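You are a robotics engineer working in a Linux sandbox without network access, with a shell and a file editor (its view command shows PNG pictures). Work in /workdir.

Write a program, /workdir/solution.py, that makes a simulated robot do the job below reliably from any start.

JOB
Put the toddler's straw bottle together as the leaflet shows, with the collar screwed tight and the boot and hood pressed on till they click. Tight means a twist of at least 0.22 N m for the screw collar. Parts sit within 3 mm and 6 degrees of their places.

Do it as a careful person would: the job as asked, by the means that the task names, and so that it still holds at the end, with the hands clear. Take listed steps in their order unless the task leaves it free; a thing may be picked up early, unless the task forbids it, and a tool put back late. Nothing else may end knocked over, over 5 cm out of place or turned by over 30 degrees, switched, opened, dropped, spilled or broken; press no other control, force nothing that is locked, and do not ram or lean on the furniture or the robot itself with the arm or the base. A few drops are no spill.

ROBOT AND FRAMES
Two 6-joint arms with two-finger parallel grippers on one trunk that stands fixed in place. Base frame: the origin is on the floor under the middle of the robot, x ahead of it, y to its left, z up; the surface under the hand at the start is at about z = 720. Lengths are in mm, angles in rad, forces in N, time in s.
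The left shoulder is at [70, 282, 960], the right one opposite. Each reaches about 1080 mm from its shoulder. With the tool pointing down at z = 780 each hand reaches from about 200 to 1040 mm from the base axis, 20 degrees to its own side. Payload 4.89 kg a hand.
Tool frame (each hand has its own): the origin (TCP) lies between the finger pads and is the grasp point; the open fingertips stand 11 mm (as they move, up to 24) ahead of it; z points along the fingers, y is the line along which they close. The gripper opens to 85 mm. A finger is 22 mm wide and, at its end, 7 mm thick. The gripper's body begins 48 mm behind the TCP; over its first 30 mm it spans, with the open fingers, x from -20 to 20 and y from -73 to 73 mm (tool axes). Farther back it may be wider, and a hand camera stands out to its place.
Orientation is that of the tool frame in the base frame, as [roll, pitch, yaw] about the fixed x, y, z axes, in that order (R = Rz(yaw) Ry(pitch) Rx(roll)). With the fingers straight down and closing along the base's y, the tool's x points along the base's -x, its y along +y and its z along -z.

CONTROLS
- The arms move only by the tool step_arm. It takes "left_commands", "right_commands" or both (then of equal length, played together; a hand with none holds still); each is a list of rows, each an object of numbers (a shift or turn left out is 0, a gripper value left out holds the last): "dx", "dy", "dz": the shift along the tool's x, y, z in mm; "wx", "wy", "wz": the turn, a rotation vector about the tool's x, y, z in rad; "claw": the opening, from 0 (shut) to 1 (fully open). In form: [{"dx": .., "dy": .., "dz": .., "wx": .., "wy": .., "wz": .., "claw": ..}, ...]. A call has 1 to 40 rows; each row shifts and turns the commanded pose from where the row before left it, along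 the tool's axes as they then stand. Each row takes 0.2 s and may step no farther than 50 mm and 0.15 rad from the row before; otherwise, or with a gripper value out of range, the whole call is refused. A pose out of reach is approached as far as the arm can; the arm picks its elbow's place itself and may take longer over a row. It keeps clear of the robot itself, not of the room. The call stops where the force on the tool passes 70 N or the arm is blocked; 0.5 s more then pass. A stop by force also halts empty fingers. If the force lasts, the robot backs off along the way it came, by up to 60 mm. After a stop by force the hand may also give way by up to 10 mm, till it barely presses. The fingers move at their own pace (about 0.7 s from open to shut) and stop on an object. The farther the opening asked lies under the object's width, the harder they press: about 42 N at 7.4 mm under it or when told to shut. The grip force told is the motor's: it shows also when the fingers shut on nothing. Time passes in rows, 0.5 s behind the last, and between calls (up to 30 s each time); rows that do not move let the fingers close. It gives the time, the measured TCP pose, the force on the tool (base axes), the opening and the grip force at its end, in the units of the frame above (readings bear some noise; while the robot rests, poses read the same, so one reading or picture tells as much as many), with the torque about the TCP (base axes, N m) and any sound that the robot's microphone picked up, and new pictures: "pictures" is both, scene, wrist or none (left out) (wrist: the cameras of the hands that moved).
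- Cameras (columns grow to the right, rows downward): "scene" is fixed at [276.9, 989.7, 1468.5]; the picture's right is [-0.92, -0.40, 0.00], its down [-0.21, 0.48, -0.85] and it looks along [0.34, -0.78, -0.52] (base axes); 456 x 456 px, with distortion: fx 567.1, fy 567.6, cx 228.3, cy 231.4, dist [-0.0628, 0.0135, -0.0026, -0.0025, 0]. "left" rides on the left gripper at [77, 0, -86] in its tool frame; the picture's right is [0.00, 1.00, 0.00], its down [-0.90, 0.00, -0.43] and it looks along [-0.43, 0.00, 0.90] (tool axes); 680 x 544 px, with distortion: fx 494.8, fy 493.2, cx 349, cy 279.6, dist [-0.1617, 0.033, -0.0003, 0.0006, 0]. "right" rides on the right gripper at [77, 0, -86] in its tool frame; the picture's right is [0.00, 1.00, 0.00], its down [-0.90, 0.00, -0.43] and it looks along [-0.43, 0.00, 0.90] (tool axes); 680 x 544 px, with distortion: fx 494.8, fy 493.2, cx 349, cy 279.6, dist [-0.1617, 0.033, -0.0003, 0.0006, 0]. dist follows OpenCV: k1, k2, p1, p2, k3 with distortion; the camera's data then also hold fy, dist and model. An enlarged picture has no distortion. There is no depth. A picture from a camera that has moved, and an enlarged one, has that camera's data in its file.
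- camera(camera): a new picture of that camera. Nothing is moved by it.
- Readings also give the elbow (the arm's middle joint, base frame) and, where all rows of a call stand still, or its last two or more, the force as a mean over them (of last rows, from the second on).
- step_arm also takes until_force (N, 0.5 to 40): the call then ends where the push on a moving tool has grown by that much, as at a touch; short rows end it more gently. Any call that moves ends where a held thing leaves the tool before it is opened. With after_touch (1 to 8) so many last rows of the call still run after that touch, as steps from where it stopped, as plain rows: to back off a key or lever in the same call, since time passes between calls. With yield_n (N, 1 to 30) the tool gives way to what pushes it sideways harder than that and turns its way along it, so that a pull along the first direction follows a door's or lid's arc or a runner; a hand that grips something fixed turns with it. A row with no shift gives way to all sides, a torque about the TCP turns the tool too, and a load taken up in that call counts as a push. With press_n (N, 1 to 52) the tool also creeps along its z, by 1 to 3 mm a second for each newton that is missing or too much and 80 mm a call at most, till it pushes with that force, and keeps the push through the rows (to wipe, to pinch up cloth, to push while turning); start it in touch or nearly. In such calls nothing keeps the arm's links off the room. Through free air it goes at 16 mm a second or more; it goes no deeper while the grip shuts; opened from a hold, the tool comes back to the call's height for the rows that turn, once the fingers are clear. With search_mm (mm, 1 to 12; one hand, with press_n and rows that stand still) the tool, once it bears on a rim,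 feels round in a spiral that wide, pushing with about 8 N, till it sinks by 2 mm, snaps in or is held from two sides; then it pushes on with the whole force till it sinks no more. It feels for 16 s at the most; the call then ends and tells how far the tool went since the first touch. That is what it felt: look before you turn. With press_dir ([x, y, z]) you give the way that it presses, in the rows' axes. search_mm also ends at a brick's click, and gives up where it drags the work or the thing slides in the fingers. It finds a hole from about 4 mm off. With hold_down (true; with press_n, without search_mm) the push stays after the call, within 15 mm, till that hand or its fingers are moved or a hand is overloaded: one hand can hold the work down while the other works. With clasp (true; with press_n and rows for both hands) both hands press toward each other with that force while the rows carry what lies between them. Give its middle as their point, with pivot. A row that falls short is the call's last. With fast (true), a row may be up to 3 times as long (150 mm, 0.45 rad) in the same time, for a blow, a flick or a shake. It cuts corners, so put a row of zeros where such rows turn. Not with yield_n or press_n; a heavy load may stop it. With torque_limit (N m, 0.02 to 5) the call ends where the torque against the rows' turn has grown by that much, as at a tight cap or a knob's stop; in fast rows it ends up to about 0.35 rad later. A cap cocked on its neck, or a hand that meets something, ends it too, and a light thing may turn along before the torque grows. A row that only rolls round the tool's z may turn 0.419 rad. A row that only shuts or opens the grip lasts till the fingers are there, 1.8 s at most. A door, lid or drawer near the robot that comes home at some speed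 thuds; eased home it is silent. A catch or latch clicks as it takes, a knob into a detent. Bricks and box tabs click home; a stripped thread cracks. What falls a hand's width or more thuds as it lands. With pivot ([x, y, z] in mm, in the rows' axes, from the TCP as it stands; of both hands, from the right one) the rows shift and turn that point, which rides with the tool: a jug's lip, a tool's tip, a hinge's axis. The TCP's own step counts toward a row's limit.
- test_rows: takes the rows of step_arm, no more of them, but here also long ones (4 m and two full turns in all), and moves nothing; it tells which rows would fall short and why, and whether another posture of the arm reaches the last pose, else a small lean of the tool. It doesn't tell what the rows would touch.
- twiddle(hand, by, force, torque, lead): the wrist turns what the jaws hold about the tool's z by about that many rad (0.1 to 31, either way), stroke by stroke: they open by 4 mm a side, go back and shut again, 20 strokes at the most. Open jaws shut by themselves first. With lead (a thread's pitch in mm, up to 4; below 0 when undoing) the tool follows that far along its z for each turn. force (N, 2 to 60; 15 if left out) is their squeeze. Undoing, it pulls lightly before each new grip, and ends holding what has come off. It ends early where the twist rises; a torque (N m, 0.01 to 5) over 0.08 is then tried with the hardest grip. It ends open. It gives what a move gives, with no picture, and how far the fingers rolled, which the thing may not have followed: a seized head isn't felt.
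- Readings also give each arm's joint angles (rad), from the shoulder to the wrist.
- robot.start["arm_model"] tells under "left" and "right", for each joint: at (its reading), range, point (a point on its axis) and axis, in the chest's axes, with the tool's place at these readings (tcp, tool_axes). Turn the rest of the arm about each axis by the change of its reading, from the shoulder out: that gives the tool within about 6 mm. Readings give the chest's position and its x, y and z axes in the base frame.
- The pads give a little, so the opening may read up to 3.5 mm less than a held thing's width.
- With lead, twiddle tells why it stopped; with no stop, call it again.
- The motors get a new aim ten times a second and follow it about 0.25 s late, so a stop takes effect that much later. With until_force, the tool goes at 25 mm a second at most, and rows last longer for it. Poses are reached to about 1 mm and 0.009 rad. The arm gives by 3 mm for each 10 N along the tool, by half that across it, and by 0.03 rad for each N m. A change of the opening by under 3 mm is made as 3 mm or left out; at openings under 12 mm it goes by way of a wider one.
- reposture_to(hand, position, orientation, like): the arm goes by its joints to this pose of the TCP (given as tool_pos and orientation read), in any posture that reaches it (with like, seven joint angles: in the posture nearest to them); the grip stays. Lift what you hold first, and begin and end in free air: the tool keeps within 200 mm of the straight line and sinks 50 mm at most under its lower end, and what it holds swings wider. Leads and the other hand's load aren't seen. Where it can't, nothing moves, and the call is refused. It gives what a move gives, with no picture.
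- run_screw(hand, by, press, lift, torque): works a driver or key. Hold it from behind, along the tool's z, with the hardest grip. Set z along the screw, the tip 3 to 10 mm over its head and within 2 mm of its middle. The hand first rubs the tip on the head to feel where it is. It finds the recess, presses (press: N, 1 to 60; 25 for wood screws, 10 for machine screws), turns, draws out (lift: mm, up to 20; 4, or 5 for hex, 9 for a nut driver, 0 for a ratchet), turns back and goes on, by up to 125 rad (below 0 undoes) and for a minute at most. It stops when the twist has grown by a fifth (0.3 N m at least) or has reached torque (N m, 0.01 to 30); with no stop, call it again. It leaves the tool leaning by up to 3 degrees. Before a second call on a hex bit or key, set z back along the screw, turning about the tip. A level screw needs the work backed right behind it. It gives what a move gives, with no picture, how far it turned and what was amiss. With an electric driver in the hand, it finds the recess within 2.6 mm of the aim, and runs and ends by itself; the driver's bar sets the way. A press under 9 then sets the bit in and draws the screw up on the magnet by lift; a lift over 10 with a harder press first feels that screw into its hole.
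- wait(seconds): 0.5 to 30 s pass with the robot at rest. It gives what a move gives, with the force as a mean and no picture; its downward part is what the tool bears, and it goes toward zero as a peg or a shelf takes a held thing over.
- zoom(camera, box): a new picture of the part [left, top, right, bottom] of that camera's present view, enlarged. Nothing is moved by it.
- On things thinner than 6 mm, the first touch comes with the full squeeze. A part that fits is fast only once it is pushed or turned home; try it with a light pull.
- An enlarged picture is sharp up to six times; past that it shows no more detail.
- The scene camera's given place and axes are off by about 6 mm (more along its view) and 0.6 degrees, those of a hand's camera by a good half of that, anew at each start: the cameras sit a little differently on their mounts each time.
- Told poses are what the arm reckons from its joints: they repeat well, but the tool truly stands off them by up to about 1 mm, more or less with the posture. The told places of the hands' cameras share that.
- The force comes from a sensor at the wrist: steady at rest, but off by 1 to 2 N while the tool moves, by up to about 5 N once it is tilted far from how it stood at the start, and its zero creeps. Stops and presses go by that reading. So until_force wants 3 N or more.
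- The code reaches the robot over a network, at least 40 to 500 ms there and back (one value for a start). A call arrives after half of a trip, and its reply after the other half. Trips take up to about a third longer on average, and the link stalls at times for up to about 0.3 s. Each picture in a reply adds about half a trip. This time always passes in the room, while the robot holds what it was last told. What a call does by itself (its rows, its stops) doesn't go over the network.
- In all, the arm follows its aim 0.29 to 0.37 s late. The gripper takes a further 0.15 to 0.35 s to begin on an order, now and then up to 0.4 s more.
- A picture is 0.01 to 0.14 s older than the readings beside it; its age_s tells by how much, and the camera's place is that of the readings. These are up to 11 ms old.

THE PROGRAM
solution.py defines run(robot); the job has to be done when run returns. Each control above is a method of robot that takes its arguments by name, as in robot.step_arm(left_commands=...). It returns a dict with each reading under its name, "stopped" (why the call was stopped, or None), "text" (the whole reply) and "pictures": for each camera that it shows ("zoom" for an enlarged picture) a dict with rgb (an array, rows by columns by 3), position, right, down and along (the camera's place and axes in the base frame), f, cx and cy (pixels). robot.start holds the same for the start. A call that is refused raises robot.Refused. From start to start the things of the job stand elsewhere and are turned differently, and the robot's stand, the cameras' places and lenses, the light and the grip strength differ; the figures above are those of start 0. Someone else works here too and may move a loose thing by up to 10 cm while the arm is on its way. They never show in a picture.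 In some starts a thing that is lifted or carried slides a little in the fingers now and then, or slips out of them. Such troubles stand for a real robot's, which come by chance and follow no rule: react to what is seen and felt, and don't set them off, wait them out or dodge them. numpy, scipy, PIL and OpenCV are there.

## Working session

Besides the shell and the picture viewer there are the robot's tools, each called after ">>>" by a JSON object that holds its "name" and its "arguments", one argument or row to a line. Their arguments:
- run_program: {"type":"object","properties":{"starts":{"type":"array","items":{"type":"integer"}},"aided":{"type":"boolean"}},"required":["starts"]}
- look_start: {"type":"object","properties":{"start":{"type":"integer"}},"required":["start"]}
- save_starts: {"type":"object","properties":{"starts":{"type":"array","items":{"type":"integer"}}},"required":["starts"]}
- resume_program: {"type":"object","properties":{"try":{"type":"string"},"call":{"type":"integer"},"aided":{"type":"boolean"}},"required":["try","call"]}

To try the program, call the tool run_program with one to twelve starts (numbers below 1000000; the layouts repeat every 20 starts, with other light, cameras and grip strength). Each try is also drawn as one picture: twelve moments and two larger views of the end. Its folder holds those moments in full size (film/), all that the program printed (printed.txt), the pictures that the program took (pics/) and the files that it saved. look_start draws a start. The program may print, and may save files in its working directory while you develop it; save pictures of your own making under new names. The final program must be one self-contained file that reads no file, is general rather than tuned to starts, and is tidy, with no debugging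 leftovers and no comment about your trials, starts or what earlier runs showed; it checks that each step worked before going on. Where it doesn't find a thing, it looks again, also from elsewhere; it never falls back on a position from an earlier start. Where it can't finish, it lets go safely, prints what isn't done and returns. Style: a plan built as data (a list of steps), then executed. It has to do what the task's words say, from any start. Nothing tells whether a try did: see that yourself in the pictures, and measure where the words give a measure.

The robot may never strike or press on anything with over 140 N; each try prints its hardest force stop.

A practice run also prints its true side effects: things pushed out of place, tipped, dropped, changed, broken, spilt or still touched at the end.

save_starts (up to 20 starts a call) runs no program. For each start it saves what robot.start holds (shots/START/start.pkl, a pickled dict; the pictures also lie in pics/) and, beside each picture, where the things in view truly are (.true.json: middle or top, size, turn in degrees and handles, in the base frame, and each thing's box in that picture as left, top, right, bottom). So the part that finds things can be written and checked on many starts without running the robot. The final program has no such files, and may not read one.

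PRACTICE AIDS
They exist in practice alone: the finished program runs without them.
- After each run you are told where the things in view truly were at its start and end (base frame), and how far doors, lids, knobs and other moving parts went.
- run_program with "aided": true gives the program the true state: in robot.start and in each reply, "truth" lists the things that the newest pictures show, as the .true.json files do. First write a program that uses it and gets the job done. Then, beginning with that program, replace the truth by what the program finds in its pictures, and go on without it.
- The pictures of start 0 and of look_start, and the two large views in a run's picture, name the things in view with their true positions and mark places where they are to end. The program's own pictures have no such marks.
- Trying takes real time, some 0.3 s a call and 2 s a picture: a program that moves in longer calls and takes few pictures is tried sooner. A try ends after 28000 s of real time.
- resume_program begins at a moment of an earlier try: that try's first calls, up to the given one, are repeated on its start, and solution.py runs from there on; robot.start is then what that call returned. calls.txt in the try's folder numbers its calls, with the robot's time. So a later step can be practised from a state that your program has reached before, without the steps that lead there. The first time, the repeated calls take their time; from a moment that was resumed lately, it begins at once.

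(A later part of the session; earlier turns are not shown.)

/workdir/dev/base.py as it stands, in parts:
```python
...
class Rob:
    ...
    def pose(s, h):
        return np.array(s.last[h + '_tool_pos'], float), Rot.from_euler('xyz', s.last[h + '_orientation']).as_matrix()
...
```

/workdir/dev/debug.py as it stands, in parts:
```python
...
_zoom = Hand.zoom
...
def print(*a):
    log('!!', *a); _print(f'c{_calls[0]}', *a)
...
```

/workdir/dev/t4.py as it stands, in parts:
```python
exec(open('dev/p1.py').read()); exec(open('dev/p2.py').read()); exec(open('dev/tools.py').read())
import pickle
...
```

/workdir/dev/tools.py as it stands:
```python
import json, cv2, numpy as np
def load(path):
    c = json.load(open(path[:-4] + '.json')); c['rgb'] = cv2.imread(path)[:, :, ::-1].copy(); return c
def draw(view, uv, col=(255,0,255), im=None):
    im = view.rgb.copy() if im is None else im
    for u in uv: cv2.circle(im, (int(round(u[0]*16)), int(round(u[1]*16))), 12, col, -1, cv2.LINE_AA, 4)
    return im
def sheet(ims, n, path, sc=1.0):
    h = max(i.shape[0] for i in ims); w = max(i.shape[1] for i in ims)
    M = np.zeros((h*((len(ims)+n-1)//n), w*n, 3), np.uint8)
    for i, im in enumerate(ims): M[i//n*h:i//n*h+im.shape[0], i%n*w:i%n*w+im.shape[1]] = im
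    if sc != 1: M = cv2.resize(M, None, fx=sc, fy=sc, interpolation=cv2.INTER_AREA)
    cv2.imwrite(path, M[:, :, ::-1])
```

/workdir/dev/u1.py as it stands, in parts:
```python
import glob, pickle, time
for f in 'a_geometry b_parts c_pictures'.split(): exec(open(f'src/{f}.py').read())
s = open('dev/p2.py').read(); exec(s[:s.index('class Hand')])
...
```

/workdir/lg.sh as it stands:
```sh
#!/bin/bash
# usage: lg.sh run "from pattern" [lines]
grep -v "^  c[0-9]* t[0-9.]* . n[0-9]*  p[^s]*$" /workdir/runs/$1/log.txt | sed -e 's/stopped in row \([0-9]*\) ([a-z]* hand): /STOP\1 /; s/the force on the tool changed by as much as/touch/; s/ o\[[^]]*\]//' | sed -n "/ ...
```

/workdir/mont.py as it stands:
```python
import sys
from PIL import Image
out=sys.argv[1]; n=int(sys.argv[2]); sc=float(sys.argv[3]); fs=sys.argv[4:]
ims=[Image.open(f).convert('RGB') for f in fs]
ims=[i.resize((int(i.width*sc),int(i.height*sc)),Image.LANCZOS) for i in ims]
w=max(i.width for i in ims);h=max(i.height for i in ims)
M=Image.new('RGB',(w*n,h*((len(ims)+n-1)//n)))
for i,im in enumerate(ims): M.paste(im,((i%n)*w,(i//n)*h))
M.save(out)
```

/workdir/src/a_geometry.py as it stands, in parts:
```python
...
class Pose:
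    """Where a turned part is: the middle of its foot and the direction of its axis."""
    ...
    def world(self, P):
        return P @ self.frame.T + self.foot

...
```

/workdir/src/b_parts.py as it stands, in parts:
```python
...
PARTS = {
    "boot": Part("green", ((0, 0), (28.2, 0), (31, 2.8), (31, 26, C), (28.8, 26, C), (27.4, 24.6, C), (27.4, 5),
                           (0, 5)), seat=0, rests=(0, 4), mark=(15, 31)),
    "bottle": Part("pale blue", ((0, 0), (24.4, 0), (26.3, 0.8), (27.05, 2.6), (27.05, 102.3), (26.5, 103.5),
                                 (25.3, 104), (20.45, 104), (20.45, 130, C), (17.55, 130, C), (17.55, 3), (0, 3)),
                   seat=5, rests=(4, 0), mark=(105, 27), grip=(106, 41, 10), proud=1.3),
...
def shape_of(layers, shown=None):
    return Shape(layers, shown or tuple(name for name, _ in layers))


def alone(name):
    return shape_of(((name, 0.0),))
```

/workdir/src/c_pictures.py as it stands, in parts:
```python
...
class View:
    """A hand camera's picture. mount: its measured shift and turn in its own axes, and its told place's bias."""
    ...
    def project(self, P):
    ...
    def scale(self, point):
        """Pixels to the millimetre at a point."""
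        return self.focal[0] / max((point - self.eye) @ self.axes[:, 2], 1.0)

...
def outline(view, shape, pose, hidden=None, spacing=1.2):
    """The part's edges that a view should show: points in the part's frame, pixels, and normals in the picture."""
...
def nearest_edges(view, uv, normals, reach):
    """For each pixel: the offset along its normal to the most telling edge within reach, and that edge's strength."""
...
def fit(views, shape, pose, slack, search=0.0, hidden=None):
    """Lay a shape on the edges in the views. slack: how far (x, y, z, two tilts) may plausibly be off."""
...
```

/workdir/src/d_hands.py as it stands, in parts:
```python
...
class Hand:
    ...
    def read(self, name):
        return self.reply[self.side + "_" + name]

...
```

>>> {"name": "run_program", "arguments": {
  "starts": [5,6,7,8,9,10]
}}

```text
start 5: the program ran to its end; ended at 394 s after 290 calls; force stops 0; side effects: none; picture: runs/022_start5/film.png
truly, at the start (base frame, mm): bottle boot middle [694.0, 55.0, 733.0], turned 82.0 degrees; handle ring middle [868.0, 248.0, 760.0], turned -94.0 degrees; neck ring middle [741.0, 221.0, 734.0], turned -4.0 degrees; straw disc middle [717.0, -99.0, 736.0], turned -3.0 degrees; valve straw middle [873.0, -196.0, 795.0], turned -3.0 degrees; drinking spout middle [713.0, -189.0, 745.0], turned -3.0 degrees; toddler bottle middle [748.0, 316.0, 789.0], turned -94.0 degrees; screw collar middle [797.0, -103.0, 740.0], turned -3.0 degrees; spout hood middle [879.0, -111.0, 745.0], turned -3.0 degrees; lid parts tray middle [795.0, -148.0, 742.0], turned -93.0 degrees; straw bottle tray middle [804.0, 262.0, 756.0], turned -94.0 degrees
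truly, at the end (base frame, mm): bottle boot middle [695.0, 54.0, 733.0], turned 82.0 degrees; handle ring middle [695.0, 55.0, 803.0], turned -118.0 degrees; neck ring middle [696.0, 54.0, 837.0], turned -4.0 degrees; straw disc middle [695.0, 55.0, 856.0], turned -2.0 degrees; drinking spout middle [695.0, 56.0, 879.0], turned -2.0 degrees; toddler bottle middle [695.0, 54.0, 790.0], turned -115.0 degrees; screw collar middle [797.0, -103.0, 740.0], turned -3.0 degrees; spout hood middle [879.0, -111.0, 745.0], turned -3.0 degrees; lid parts tray middle [795.0, -148.0, 742.0], turned -93.0 degrees; straw bottle leaflet middle [1062.0, 87.0, 853.0], turned -90.0 degrees
c194 put the straw in: the right hand does not reach its place
c255 put the collar on: the right hand does not reach its place
c262 put the collar on: the right hand does not reach its place
c269 put the collar on: the right hand does not reach its place
c276 put the collar on: the right hand does not reach its place
c283 put the collar on: the right hand does not reach its place
c290 put the collar on: the right hand does not reach its place
c290 Stopped: too many attempts failed. Not done: put the collar on; hold the bottle; screw the collar tight; let the bottle go; put the hood on; press the hood till it clicks.

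start 6: the program ran to its end; ended at 293 s after 189 calls; force stops 0; side effects: none; picture: runs/022_start6/film.png
truly, at the start (base frame, mm): bottle boot middle [644.0, 69.0, 733.0], turned 115.0 degrees; handle ring middle [802.0, 257.0, 760.0], turned -86.0 degrees; neck ring middle [680.0, 213.0, 734.0], turned 4.0 degrees; straw disc middle [665.0, -96.0, 736.0], turned 0.0 degrees; valve straw middle [825.0, -187.0, 795.0], turned 0.0 degrees; drinking spout middle [665.0, -186.0, 745.0], turned 0.0 degrees; toddler bottle middle [672.0, 307.0, 789.0], turned -86.0 degrees; screw collar middle [745.0, -96.0, 740.0], turned 0.0 degrees; spout hood middle [827.0, -102.0, 745.0], turned 0.0 degrees; lid parts tray middle [745.0, -141.0, 742.0], turned -90.0 degrees; straw bottle tray middle [736.0, 262.0, 756.0], turned -86.0 degrees
truly, at the end (base frame, mm): bottle boot middle [645.0, 69.0, 733.0], turned 115.0 degrees; handle ring middle [646.0, 69.0, 803.0], turned -104.0 degrees; neck ring middle [646.0, 69.0, 850.0], turned 6.0 degrees; straw disc middle [665.0, -96.0, 736.0], turned 0.0 degrees; valve straw middle [825.0, -187.0, 795.0], turned 0.0 degrees; drinking spout middle [665.0, -186.0, 745.0], turned 0.0 degrees; toddler bottle middle [645.0, 69.0, 790.0], turned -105.0 degrees; screw collar middle [745.0, -96.0, 740.0], turned 0.0 degrees; spout hood middle [827.0, -102.0, 745.0], turned 0.0 degrees; straw bottle leaflet middle [992.0, 35.0, 853.0], turned -92.0 degrees; straw bottle tray middle [736.0, 262.0, 756.0], turned -86.0 degrees; lid parts tray middle [745.0, -141.0, 742.0], turned -90.0 degrees
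c158 put the neck ring on: the ring does not sit in its place
c169 put the neck ring on: the left hand does not reach its place
c174 put the neck ring on: the left hand does not reach its place
c179 put the neck ring on: the left hand does not reach its place
c184 put the neck ring on: the left hand does not reach its place
c189 put the neck ring on: the left hand does not reach its place
c189 Stopped: too many attempts failed. Not done: put the neck ring on; put the disc in; put the straw in; put the spout on; put the collar on; hold the bottle; screw the collar tight; let the bottle go; put the hood on; press the hood till it clicks.

start 7: the program ran to its end; ended at 36 s after 32 calls; force stops 0; side effects: none; picture: runs/022_start7/film.png
truly, at the start (base frame, mm): bottle boot middle [730.0, 126.0, 733.0], turned -113.0 degrees; handle ring middle [840.0, 312.0, 760.0], turned -79.0 degrees; neck ring middle [724.0, 254.0, 734.0], turned 11.0 degrees; straw disc middle [691.0, -45.0, 736.0], turned -2.0 degrees; valve straw middle [848.0, -140.0, 795.0], turned -2.0 degrees; drinking spout middle [688.0, -135.0, 745.0], turned -2.0 degrees; toddler bottle middle [706.0, 347.0, 789.0], turned -79.0 degrees; screw collar middle [771.0, -48.0, 740.0], turned -2.0 degrees; spout hood middle [853.0, -55.0, 745.0], turned -2.0 degrees; straw bottle tray middle [774.0, 310.0, 756.0], turned -79.0 degrees; lid parts tray middle [770.0, -93.0, 742.0], turned -92.0 degrees
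truly, at the end (base frame, mm): bottle boot middle [730.0, 126.0, 733.0], turned -113.0 degrees; handle ring middle [840.0, 312.0, 760.0], turned -79.0 degrees; neck ring middle [724.0, 254.0, 734.0], turned 11.0 degrees; straw disc middle [691.0, -45.0, 736.0], turned -2.0 degrees; valve straw middle [848.0, -140.0, 795.0], turned -2.0 degrees; drinking spout middle [688.0, -135.0, 745.0], turned -2.0 degrees; toddler bottle middle [706.0, 347.0, 789.0], turned -79.0 degrees; screw collar middle [771.0, -48.0, 740.0], turned -2.0 degrees; spout hood middle [853.0, -55.0, 745.0], turned -2.0 degrees; straw bottle tray middle [774.0, 310.0, 756.0], turned -79.0 degrees; lid parts tray middle [770.0, -93.0, 742.0], turned -92.0 degrees; straw bottle leaflet middle [1041.0, 149.0, 853.0], turned -92.0 degrees
c22 gauge the right camera: the right hand does not reach its place
c24 gauge the right camera: the right hand does not reach its place
c26 gauge the right camera: the right hand does not reach its place
c28 gauge the right camera: the right hand does not reach its place
c30 gauge the right camera: the right hand does not reach its place
c32 gauge the right camera: the right hand does not reach its place
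c32 Stopped: too many attempts failed. Not done: gauge the right camera; find the lid's parts; gauge the left camera; find the body's parts; press the bottle into the boot; look at the bottle's print; put the handles on; put the neck ring on; put the disc in; put the straw in; put the spout on; put the collar on; hold the bottle; screw the collar tight; let the bottle go; put the hood on; press the hood till it clicks.

start 8: the program ran to its end; ended at 70 s after 47 calls; force stops 0; side effects: none; picture: runs/022_start8/film.png
truly, at the start (base frame, mm): bottle boot middle [740.0, -37.0, 733.0], turned 74.0 degrees; handle ring middle [800.0, 179.0, 760.0], turned -85.0 degrees; neck ring middle [679.0, 134.0, 734.0], turned 5.0 degrees; straw disc middle [644.0, -153.0, 736.0], turned 0.0 degrees; valve straw middle [803.0, -245.0, 795.0], turned 0.0 degrees; drinking spout middle [644.0, -243.0, 745.0], turned 0.0 degrees; toddler bottle middle [671.0, 228.0, 789.0], turned -85.0 degrees; screw collar middle [724.0, -154.0, 740.0], turned 0.0 degrees; spout hood middle [806.0, -160.0, 745.0], turned 0.0 degrees; straw bottle tray middle [735.0, 183.0, 756.0], turned -85.0 degrees; lid parts tray middle [724.0, -199.0, 742.0], turned -90.0 degrees; straw bottle leaflet middle [988.0, 35.0, 853.0], turned -92.0 degrees
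truly, at the end (base frame, mm): bottle boot middle [740.0, -37.0, 733.0], turned 74.0 degrees; handle ring middle [800.0, 179.0, 760.0], turned -85.0 degrees; neck ring middle [679.0, 134.0, 734.0], turned 5.0 degrees; straw disc middle [644.0, -153.0, 736.0], turned 0.0 degrees; valve straw middle [803.0, -245.0, 795.0], turned 0.0 degrees; drinking spout middle [644.0, -243.0, 745.0], turned 0.0 degrees; toddler bottle middle [671.0, 228.0, 789.0], turned -85.0 degrees; screw collar middle [724.0, -154.0, 740.0], turned 0.0 degrees; spout hood middle [806.0, -160.0, 745.0], turned 0.0 degrees; straw bottle leaflet middle [988.0, 35.0, 853.0], turned -92.0 degrees; lid parts tray middle [724.0, -199.0, 742.0], turned -90.0 degrees; straw bottle tray middle [735.0, 183.0, 756.0], turned -85.0 degrees
c37 gauge the left camera: the left hand does not reach its place
c39 gauge the left camera: the left hand does not reach its place
c41 gauge the left camera: the left hand does not reach its place
c43 gauge the left camera: the left hand does not reach its place
c45 gauge the left camera: the left hand does not reach its place
c47 gauge the left camera: the left hand does not reach its place
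c47 Stopped: too many attempts failed. Not done: gauge the left camera; find the body's parts; press the bottle into the boot; look at the bottle's print; put the handles on; put the neck ring on; put the disc in; put the straw in; put the spout on; put the collar on; hold the bottle; screw the collar tight; let the bottle go; put the hood on; press the hood till it clicks.

start 9: the program ran to its end; ended at 36 s after 32 calls; force stops 0; side effects: none; picture: runs/022_start9/film.png
truly, at the start (base frame, mm): bottle boot middle [743.0, 102.0, 733.0], turned 152.0 degrees; handle ring middle [846.0, 318.0, 760.0], turned -85.0 degrees; neck ring middle [725.0, 272.0, 734.0], turned 5.0 degrees; straw disc middle [707.0, -35.0, 736.0], turned -2.0 degrees; valve straw middle [864.0, -130.0, 795.0], turned -2.0 degrees; drinking spout middle [704.0, -125.0, 745.0], turned -2.0 degrees; toddler bottle middle [717.0, 367.0, 789.0], turned -85.0 degrees; screw collar middle [787.0, -37.0, 740.0], turned -2.0 degrees; spout hood middle [869.0, -45.0, 745.0], turned -2.0 degrees; straw bottle tray middle [781.0, 322.0, 756.0], turned -85.0 degrees; lid parts tray middle [785.0, -82.0, 742.0], turned -92.0 degrees
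truly, at the end (base frame, mm): bottle boot middle [743.0, 102.0, 733.0], turned 152.0 degrees; handle ring middle [846.0, 318.0, 760.0], turned -85.0 degrees; neck ring middle [725.0, 272.0, 734.0], turned 5.0 degrees; straw disc middle [707.0, -35.0, 736.0], turned -2.0 degrees; valve straw middle [864.0, -130.0, 795.0], turned -2.0 degrees; drinking spout middle [704.0, -125.0, 745.0], turned -2.0 degrees; toddler bottle middle [717.0, 367.0, 789.0], turned -85.0 degrees; screw collar middle [787.0, -37.0, 740.0], turned -2.0 degrees; spout hood middle [869.0, -45.0, 745.0], turned -2.0 degrees; lid parts tray middle [785.0, -82.0, 742.0], turned -92.0 degrees; straw bottle tray middle [781.0, 322.0, 756.0], turned -85.0 degrees; straw bottle leaflet middle [1037.0, 166.0, 853.0], turned -92.0 degrees
c22 gauge the right camera: the right hand does not reach its place
c24 gauge the right camera: the right hand does not reach its place
c26 gauge the right camera: the right hand does not reach its place
c28 gauge the right camera: the right hand does not reach its place
c30 gauge the right camera: the right hand does not reach its place
c32 gauge the right camera: the right hand does not reach its place
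c32 Stopped: too many attempts failed. Not done: gauge the right camera; find the lid's parts; gauge the left camera; find the body's parts; press the bottle into the boot; look at the bottle's print; put the handles on; put the neck ring on; put the disc in; put the straw in; put the spout on; put the collar on; hold the bottle; screw the collar tight; let the bottle go; put the hood on; press the hood till it clicks.

start 10: the program ran to its end; ended at 575 s after 336 calls; force stops 0; side effects: none; picture: runs/022_start10/film.png
truly, at the start (base frame, mm): bottle boot middle [687.0, 3.0, 733.0], turned 69.0 degrees; handle ring middle [801.0, 189.0, 760.0], turned -86.0 degrees; neck ring middle [679.0, 146.0, 734.0], turned 4.0 degrees; straw disc middle [647.0, -142.0, 736.0], turned 1.0 degrees; valve straw middle [809.0, -229.0, 795.0], turned 1.0 degrees; drinking spout middle [649.0, -232.0, 745.0], turned 1.0 degrees; toddler bottle middle [673.0, 241.0, 789.0], turned -86.0 degrees; screw collar middle [727.0, -140.0, 740.0], turned 1.0 degrees; spout hood middle [809.0, -144.0, 745.0], turned 1.0 degrees; lid parts tray middle [728.0, -185.0, 742.0], turned -89.0 degrees; straw bottle tray middle [736.0, 195.0, 756.0], turned -86.0 degrees
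truly, at the end (base frame, mm): bottle boot middle [687.0, 3.0, 733.0], turned 69.0 degrees; handle ring middle [687.0, 3.0, 803.0], turned -99.0 degrees; neck ring middle [687.0, 2.0, 837.0], turned -2.0 degrees; straw disc middle [687.0, 3.0, 856.0], turned 3.0 degrees; drinking spout middle [687.0, 3.0, 879.0], turned 1.0 degrees; toddler bottle middle [687.0, 3.0, 790.0], turned -101.0 degrees; screw collar middle [687.0, 3.0, 863.0], turned 1.0 degrees; spout hood middle [809.0, -144.0, 745.0], turned 1.0 degrees; straw bottle tray middle [736.0, 195.0, 756.0], turned -86.0 degrees; lid parts tray middle [728.0, -185.0, 742.0], turned -89.0 degrees; straw bottle leaflet middle [985.0, 74.0, 853.0], turned -91.0 degrees
c281 hold the bottle: the bottle does not show ahead of the holding hand
c292 hold the bottle: the bottle does not show ahead of the holding hand
c303 hold the bottle: the bottle does not show ahead of the holding hand
c314 hold the bottle: the bottle does not show ahead of the holding hand
c325 hold the bottle: the bottle does not show ahead of the holding hand
c336 hold the bottle: the bottle does not show ahead of the holding hand
c336 Stopped: too many attempts failed. Not done: hold the bottle; screw the collar tight; let the bottle go; put the hood on; press the hood till it clicks.
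```

```bash
cd /workdir; for r in 022_start7 022_start8; do head -60 runs/$r/log.txt | grep -B4 -m1 "does not reach" | cut -c1-200; done; grep -B5 -m2 "does not reach" runs/022_start5/log.txt | cut -c1-200;  grep -B22 -m1 "does not reach" runs/022_start6/log.txt | cut -c1-200; ./lg.sh 022_start10 "== put the collar" 22; python - <<'E'
import pickle
st=pickle.load(open('/workdir/shots/7/start.pkl','rb'))
print(st['arm_model'])
E
```

```text
  c18 t22.1 r n1  p[716.4, 178.9, 906.1] o[-3.14 -0.    1.84] F[0.6, -0.1, 0.3] Mz0.01 w85.1  
  c20 t23.1 r n1  p[716.2, 178.2, 929.0] o[-3.14 -0.    1.84] F[0.4, -0.2, 0.3] Mz0.01 w85.1  
  c21 t24.9 r n10  p[726.6, 158.5, 928.9] o[-3.09 -0.14  2.36] F[0.2, 0.3, 0.5] Mz0.04 w85.1  
  c22 t25.9 r n6  p[726.3, 155.3, 926.8] o[-3.09 -0.16  2.42] F[0.4, 0.4, 0.3] Mz0.03 w85.1  
!! gauge the right camera: the right hand does not reach its place
  #5 see hood [ 806.41 -159.5   722.75] dtop [0.11 0.55 0.68] ax [-3.3  -0.13] sup 1.00 fill 0.93
== gauge the left camera (call 35)
  c36 t53.2 r n12  p[429.4, -379.8, 1059.5] o[3.14 0.   3.14] F[0.1, 0.3, 0.7] Mz-0.01 w85.0  
  c37 t57.4 l n15  p[709.9, -20.5, 1059.1] o[-3.14 -0.28  3.14] F[0.5, -1.5, 0.3] Mz-0.09 w85.0  
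!! gauge the left camera: the left hand does not reach its place
== put the straw in (call 189)
  c190 t269.3 r n1  p[694.9, 53.6, 938.9] o[ 3.14  0.01 -2.64] F[-1.0, 0.8, -1.3] Mz-0.01 w32.9  
  c191 t271.7 r n8  p[763.3, -160.4, 1059.1] o[ 3.14 -0.3  -3.14] F[-0.2, 0.1, -0.5] Mz0.0 w32.9  
  #36 see straw [ 874.01 -195.62  723.68] dtop [0.12 0.22 0.49] ax [-3.02 -1.2 ] sup 0.74 fill 0.70
  c194 t274.0 r n11  p[759.3, -80.1, 1058.5] o[ 3.14 -0.29 -3.14] F[-0.6, -1.1, 0.2] Mz-0.04 w32.9  
!! put the straw in: the right hand does not reach its place
--
  c250 t355.2 r n1  p[693.9, 53.7, 970.5] o[ 3.14  0.02 -3.14] F[-1.0, 0.3, -0.5] Mz-0.01 w72.5  
  c251 t357.5 r n7  p[762.3, -161.6, 1059.0] o[ 3.13 -0.29 -3.14] F[-0.6, -0.2, -0.1] Mz0.0 w72.5  
  #50 see collar [ 797.72 -101.3   718.5 ] dtop [ 0.4   0.43 -1.27] ax [10.24  3.29] sup 0.73 fill 1.00
  #51 see collar [ 797.87 -101.27  717.91] dtop [-0.04  0.12  0.96] ax [8.91 3.88] sup 0.71 fill 1.00
  c255 t360.8 r n11  p[760.1, -79.1, 1059.2] o[ 3.14 -0.29 -3.14] F[-0.2, -0.8, -0.3] Mz-0.03 w72.5  
!! put the collar on: the right hand does not reach its place
  #26 see bottle [645.42  69.69 720.89] dtop [0.19 0.52 0.17] ax [-0.96 -1.87] sup 0.96 fill 0.42
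  c148 t231.8 l n1  p[666.8, 69.2, 928.8] o[3.14 0.01 1.58] F[0.7, -0.5, 0.3] Mz-0.02 w6.7  
  c149 t235.3 l n4 {'until_force': 4} p[666.7, 68.6, 889.0] o[3.14 0.01 1.58] F[0.6, -0.5, 0.2] Mz0.01 w6.7  
  #27 held ring [644.53  68.56 865.34] ax [0.94 4.  ] in tool [  0.24 -21.99  23.42] [-2.37  3.85] sup 1.00 fill 0.97
  #28 see bottle [645.28  69.53 720.9 ] dtop [-0.04  0.07  0.01] ax [-0.21 -0.17] sup 0.95 fill 0.34
  c152 t237.8 l n2 {'until_force': 4} p[667.6, 69.6, 881.5] o[3.14 0.01 1.58] F[0.1, 0.0, 0.5] Mz-0.01 w6.7  
  c153 t239.5 l n4 {'until_force': 3.5} p[667.6, 69.6, 879.5] o[3.14 0.01 1.58] F[0.0, -0.1, 0.9] Mz-0.01 w6.7 stopped in row 4 (left hand): the force on the tool changed by as much as w 
  c154 t241.8 l n1  p[667.9, 69.8, 880.5] o[3.14 0.01 1.58] F[0.9, 0.1, 2.6] Mz-0.02 w13.9  
  c155 t243.3 l n3  p[667.6, 69.8, 924.0] o[3.14 0.01 1.58] F[-0.4, -0.1, -0.5] Mz-0.05 w13.9  
  c156 t244.7 l n2  p[644.9, 70.0, 925.9] o[3.14 0.01 1.58] F[0.6, -0.3, -0.3] Mz-0.02 w13.9  
  c157 t246.7 l n1  p[645.2, 70.0, 925.7] o[3.14 0.01 1.58] F[0.5, -0.3, -0.2] Mz-0.02 w71.5  
  #29 see ring [646.57  64.36 726.69] dtop [ 0.8  -1.99  5.76] ax [-3.98 25.92] sup 0.74 fill 0.99
!! put the neck ring on: the ring does not sit in its place
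  c159 t249.0 l n4  p[645.2, 69.9, 985.7] o[3.14 0.01 1.58] F[0.0, -0.3, -0.4] Mz-0.01 w71.5  
  c160 t250.2 l n1  p[645.1, 69.7, 985.4] o[3.14 0.01 1.58] F[0.0, -0.1, -0.3] Mz-0.01 w71.5  
  c161 t253.6 l n12  p[645.5, 67.5, 929.4] o[ 3.14  0.   -3.14] F[-0.1, 0.2, 0.4] Mz-0.01 w71.5  
  c162 t254.8 l n1  p[645.4, 67.5, 919.8] o[ 3.14  0.   -3.14] F[-0.4, 0.3, 0.2] Mz0.01 w71.5  
  #30 see ring [649.31  66.63 840.82] dtop [ 3.2  -0.7  -0.83] ax [-2.99 28.51] sup 0.53 fill 0.42
  c164 t256.5 l n1  p[645.2, 67.4, 928.8] o[ 3.14  0.   -3.14] F[0.3, -0.8, 0.1] Mz-0.01 w71.5  
  c165 t258.4 l n4  p[628.8, 67.4, 1058.7] o[-3.14 -0.3   3.14] F[0.7, -1.0, 0.3] Mz-0.03 w71.5  
  c167 t261.4 l n6  p[752.6, 220.3, 1061.6] o[-3.14 -0.3   3.14] F[-0.5, -0.4, 1.2] Mz-0.02 w71.5  
  c169 t264.3 l n11  p[755.6, 70.7, 1059.7] o[ 3.14 -0.29 -3.14] F[0.1, -0.5, 0.8] Mz-0.01 w71.5  
!! put the neck ring on: the left hand does not reach its place
== put the collar on (call 242)
  #48 see collar [ 726.65 -140.31  724.38] dtop [-0.18  0.33  0.5 ] ax [-0.27  0.2 ] sup 0.85 fill 1.00
  c252 t418.9 r n5 {'until_force': 5} p[726.6, -140.4, 752.8] F[0.9, -0.2, 0.3] Mz0.02 w64.5  
  #49 held collar [ 726.49 -140.36  760.41] ax [2.83 5.55] in tool [ 0.22  0.09 28.15] [-0.71  7.1 ] sup 0.83 fill 1.00
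  #50 see spout [686.8    3.08 720.63] dtop [-0.01  0.41 -0.12] ax [0.49 1.26] sup 0.96 fill 1.00
  c262 t434.2 r n5 {'until_force': 4} p[686.9, 3.8, 938.3] F[0.2, -0.8, -0.1] Mz0.01 w51.5  
  #51 held collar [686.88   3.82 910.52] ax [-0.12  4.08] in tool [ 0.19  0.2  28.05] [1.09 4.39] sup 0.90 fill 0.98
  #52 see spout [687.04   3.19 720.64] dtop [ 0.15 -0.11  0.01] ax [-0.02  0.  ] sup 0.96 fill 0.98
  c265 t437.0 r n2 {'until_force': 4} p[686.3, 2.5, 931.0] F[0.6, -0.5, 0.2] Mz0.02 w51.5  
  c266 t441.3 r n16 {'until_force': 3.5} p[686.6, 2.6, 875.9] F[0.3, -0.8, 1.0] Mz0.01 w51.5 STOP16 touch 
  #53 see collar [686.48   2.91 720.72] dtop [-0.29 -0.39  0.09] ax [0.73 0.04] sup 0.94 fill 0.99
== hold the bottle (call 271)
  #54 see collar [686.39   4.13 719.25] dtop [-0.19  0.71 -1.39] ax [ 1.91 -0.72] sup 0.96 fill 1.00
  handles bearing 83.22349636046275
  c280 t470.1 l n6 {'until_force': 5} p[611.0, 12.2, 805.1] F[-0.3, 1.0, 2.9] Mz-0.08 w62.9  
  #56 see boot+bottle [689.14   3.28 719.56] dtop [ 2.32 -0.15 -1.07] ax [ 0.51 -0.9 ] sup 0.58 fill 0.87
!! hold the bottle: the bottle does not show ahead of the holding hand
  #57 see collar [686.4    3.96 719.2 ] dtop [-0.11  0.63 -1.43] ax [ 2.35 -0.18] sup 0.95 fill 1.00
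  handles bearing 83.14043387767478
  c291 t490.9 l n5 {'until_force': 5} p[610.2, 12.3, 806.3] F[0.2, 1.0, 2.1] Mz-0.08 w62.9  
  #59 see boot+bottle [689.2    3.39 719.63] dtop [ 2.38 -0.01 -1.01] ax [ 0.43 -0.7 ] sup 0.55 fill 0.87
!! hold the bottle: the bottle does not show ahead of the holding hand
{'left': {'at': [-0.07959, 0.26896, 0.0, 1.51006, 1.78058, 1.57149, -0.08063], 'range': [[-2.96706, 2.96706], [-1.65806, 1.95477], [0.0, 0.0], [0.03491, 2.86234], [-1.15192, 4.76475], [-2.96706, 2.96706], [-3.05433, 3.05433]], 'point': [[60.0, 420.0, 0.0], [71.0, 282.4, 0.0], [71.0, 282.4, 0.0], [173.1, 422.0, 409.7], [555.5, 452.5, 328.7], [565.6, 325.9, 328.7], [665.4, 333.9, 228.9]], 'axis': [[0.0, 0.0, -1.0], [-0.0795, 0.9968, 0.0], [0.0, 0.0, 0.0], [-0.0795, 0.9968, 0.0], [0.0795, -0.9968, 0.0], [0.9968, 0.0795, 0.0016], [-0.0015, -0.0008, 1.0]], 'slides': [False, False, False, False, False, False, False], 'tcp': [665.6, 334.0, 86.8], 'tool_axes': [[-1.0, 0.0011, -0.0015], [0.0011, 1.0, 0.0008], [0.0015, 0.0008, -1.0]]}, 'right': {'at': [0.31922, 0.17767, 0.0, 1.60658, 1.78547, 1.57132, 0.31922], 'range': [[-2.96706, 2.96706], [-1.65806, 1.95477], [0.0, 0.0], [0.03491, 2.86234], [-1.15192, 4.76475], [-2.96706, 2.96706], [-3.05433, 3.05433]], 'point': [[60.0, -420.0, 0.0], [16.7, -289.0, 0.0], [16.7, -289.0, 0.0], [129.1, -389.8, 418.3], [492.9, -269.5, 335.3], [453.0, -149.0, 335.3], [548.1, -117.6, 235.4]], 'axis': [[0.0, 0.0, 1.0], [-0.3139, 0.9495, 0.0], [0.0, 0.0, 0.0], [-0.3139, 0.9495, 0.0], [0.3139, -0.9495, 0.0], [-0.9495, -0.3139, -0.0011], [0.0012, -0.0001, -1.0]], 'slides': [False, False, False, False, False, False, False], 'tcp': [548.2, -117.6, 93.3], 'tool_axes': [[-1.0, 0.0, -0.0012], [0.0, 1.0, -0.0001], [0.0012, -0.0001, -1.0]]}}
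```

```bash
cd /workdir; python mont.py /tmp/m.png 3 0.62 runs/022_start10/dbg_056_*.jpg runs/020_start4/dbg_065_*.jpg runs/022_start6/dbg_029_*.jpg runs/022_start5/dbg_0{36,50}_*.jpg runs/022_start5/dbg_004_*.jpg; head -14 runs/022_start5/log.txt >/dev/null; ./lg.sh 022_start5 "== find the lid" 12
```

```text
== find the lid's parts (call 27)
  #1 see disc [716.84 -98.19 723.78] dtop [ 0.26  0.33 -0.21] ax [ 2.79 -1.3 ] sup 0.99 fill 1.00
  #2 see straw [ 874.16 -195.36  723.47] dtop [0.12 0.15 0.04] ax [-2.21 -1.45] sup 0.74 fill 0.70
  #3 see spout [ 713.01 -188.42  723.38] dtop [0.24 0.32 0.36] ax [ 0.79 -1.79] sup 0.94 fill 1.00
  #4 see collar [ 797.85 -101.09  718.03] dtop [ 0.51  0.41 -1.74] ax [9.56 3.52] sup 0.69 fill 1.00
  #5 see hood [ 879.28 -110.07  723.76] dtop [-0.31  0.16  0.96] ax [-1.66 -1.72] sup 0.99 fill 0.88
== gauge the left camera (call 35)
  #6 see boot [697.69  56.12 718.59] dtop [0.6  0.43 0.13] ax [-2.55 -2.53] sup 1.00 fill 1.00
  mount [-0.5  -1.61 -0.7 ] [ 1.72 -0.25 -6.03] [ 0.05  0.49 -0.79] [694.66  54.79 720.22] 1.0227239328931965
== find the body's parts (call 60)
  #7 see bottle [748.18 316.52 723.82] dtop [ 0.13 -0.1   0.96] ax [-1.26  0.73] sup 0.93 fill 0.92
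  #8 see handles [869.15 248.23 786.08] dtop [0.16 0.38 0.45] ax [ 3.54 -0.09] sup 0.97 fill 0.99
```

View /tmp/m.png

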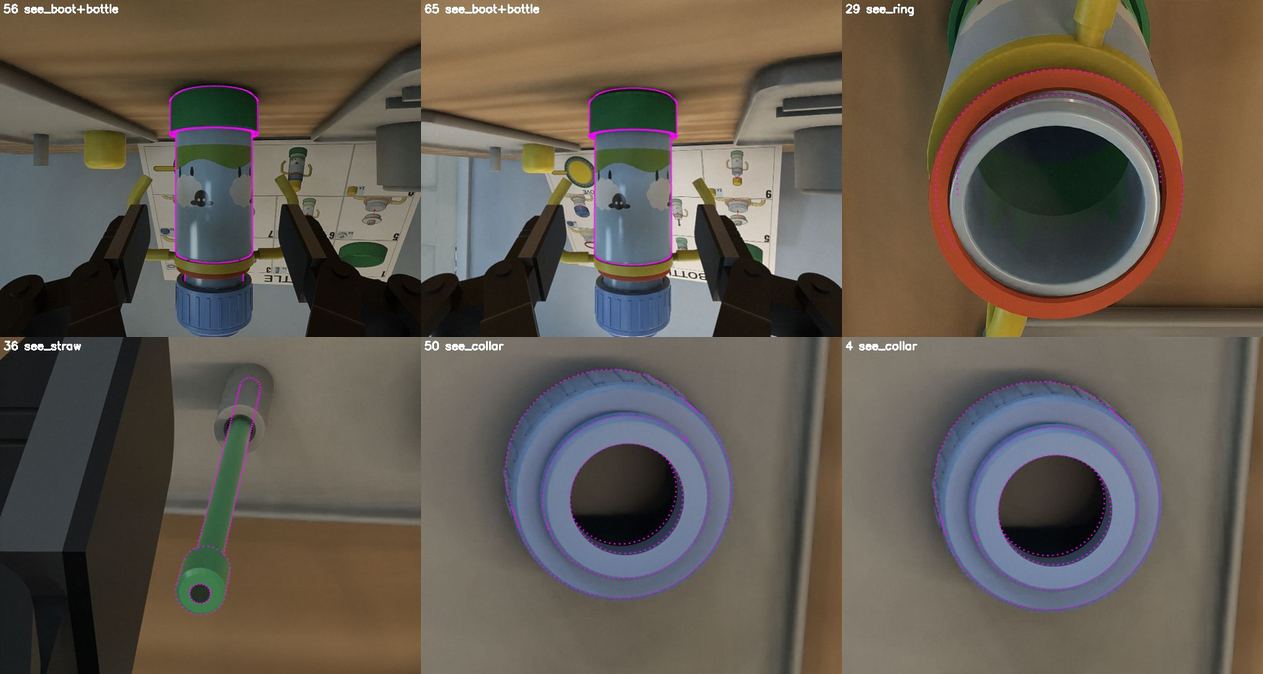

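```bash
cd /workdir; cat > dev/u2.py <<'E'
import glob, pickle, time, json, re, sys
for f in 'a_geometry b_parts c_pictures d_hands'.split(): exec(open(f'src/{f}.py').read())
exec(open('dev/tools.py').read())
from dataclasses import replace
np.set_printoptions(suppress=True, precision=2, linewidth=200)
data = []
for run in sorted(glob.glob('runs/02[02]_start*')):
    st = sorted(glob.glob(run + '/state_*.pkl')); s = pickle.load(open(st[-1], 'rb'))
    if not s['mounts']['right'].any(): continue
    k = int(run.split('start')[1]); tr = {t['name']: t for t in json.load(open(f'shots/{k}/pics/000_scene.true.json'))['things']}
    if 'screw collar' not in tr: continue
    c = np.array(tr['screw collar']['centre'])
    for p in sorted(glob.glob(run + '/pics/*_zoom.png')):
        j = json.load(open(p[:-4] + '.json')); j['rgb'] = np.zeros((544, 680, 3), np.uint8)
        v = View(j, s['mounts']['right']); uv = v.project(c)
        if np.linalg.norm(uv - [340, 272]) < 45 and v.scale(c) > 4:
            v = View(load(p), s['mounts']['right'])
            f = fit([v], alone('collar'), Pose([c[0], c[1], 724]), [6, 6, 1, .003, .003], 4)
            if f.score > .5: data.append((v, f.pose, np.linalg.norm(v.eye - c)))
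print(len(data), [int(d[2]) for d in data])
def test(sec):
    PARTS['collar'] = replace(PARTS['collar'], section=sec); shape_of.cache_clear()
    F = [fit([v], alone('collar'), p, [6, 6, 3, .03, .03], 0) for v, p, d in data]
    print(np.array([f.support for f in F]), np.array([f.pose.foot[2] - 724 for f in F]).round(1))
    return F
F = test(PARTS['collar'].section)
import collections
R = collections.defaultdict(list)
for (v, p, d), f in zip(data, F):
    g = fit([v], alone('collar'), Pose([*p.foot[:2], 724]), [6, 6, .5, .003, .003], 0)
    P, uv, n = outline(v, alone('collar'), g.pose); sc = v.scale(g.pose.foot)
    off, strength = nearest_edges(v, uv, n, 1.0 * sc)
    out = np.sign(((v.project(g.pose.world(P * [1.01, 1.01, 1])) - uv) * n).sum(1))
    for q, o, s_ in zip(P, off * out / sc, strength): R[(round(float(np.hypot(q[0], q[1])), 2), round(float(q[2]), 0), d > 300)].append((o, s_))
for k in sorted(R):
    a = np.array(R[k])
    if len(a) > 25: print(k, len(a), 'offset', np.percentile(a[:, 0], [25, 50, 75]), 'weak', (a[:, 1] < 2).mean().round(2))
pickle.dump([(v.__dict__, p.foot, d) for v, p, d in data], open('/tmp/collar.pkl', 'wb'))
E
python dev/u2.py
```

```text
24 [426, 431, 198, 432, 198, 435, 189, 426, 193, 433, 432, 432, 432, 432, 433, 433, 433, 433, 433, 433, 432, 432, 426, 423]
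[0.97 0.97 0.88 0.99 0.91 0.99 0.89 0.98 0.84 1.   0.98 0.99 0.98 0.98 0.99 0.99 0.99 0.99 0.99 0.99 0.99 0.99 0.98 0.98] [-0.2  0.8  1.5 -0.   0.7 -1.8 -1.  -0.1  0.4 -0.3 -0.1 -0.1 -0.2 -0.3 -0.3 -0.3 -0.3 -0.3 -0.2 -0.2 -0.4 -0.4 -1.2 -1.5]
(13.2, 23.0, np.False_) 144 offset [-0.01  0.01  0.03] weak 0.0
(13.2, 23.0, np.True_) 812 offset [-0.03 -0.01  0.  ] weak 0.0
(13.2, 32.0, np.False_) 276 offset [-0.05 -0.03 -0.01] weak 0.0
(13.2, 32.0, np.True_) 1380 offset [-0.06 -0.04 -0.02] weak 0.0
(19.55, 26.0, np.True_) 73 offset [-0.    0.02  0.03] weak 0.0
(19.55, 27.0, np.True_) 26 offset [-0.02  0.01  0.04] weak 0.0
(19.55, 30.0, np.True_) 26 offset [-0.03 -0.01  0.02] weak 0.0
(19.55, 31.0, np.False_) 408 offset [-0.42 -0.04  0.04] weak 0.02
(19.55, 31.0, np.True_) 2040 offset [-0.07 -0.03  0.02] weak 0.0
(21.0, 0.0, np.False_) 105 offset [0.56 0.62 0.67] weak 0.03
(26.05, 0.0, np.False_) 212 offset [-0.03 -0.    0.05] weak 0.0
(26.05, 0.0, np.True_) 883 offset [-0.05 -0.01  0.09] weak 0.0
(26.05, 1.0, np.True_) 28 offset [-0.3   0.44  0.58] weak 0.0
(26.05, 4.0, np.True_) 28 offset [-0.15 -0.05  0.55] weak 0.0
(26.05, 7.0, np.True_) 28 offset [-0.11 -0.09 -0.01] weak 0.0
(26.05, 10.0, np.True_) 30 offset [-0.06 -0.03 -0.01] weak 0.0
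(26.05, 12.0, np.True_) 28 offset [-0.    0.05  0.06] weak 0.0
(26.05, 15.0, np.True_) 28 offset [0.04 0.06 0.1 ] weak 0.0
(26.05, 18.0, np.True_) 28 offset [0.02 0.05 0.06] weak 0.0
(26.05, 21.0, np.True_) 28 offset [0.03 0.05 0.07] weak 0.0
(26.05, 23.0, np.True_) 32 offset [0.01 0.02 0.05] weak 0.0
(26.05, 25.0, np.False_) 332 offset [-0.01  0.02  0.06] weak 0.0
(26.05, 25.0, np.True_) 1837 offset [-0.01  0.01  0.04] weak 0.0
```

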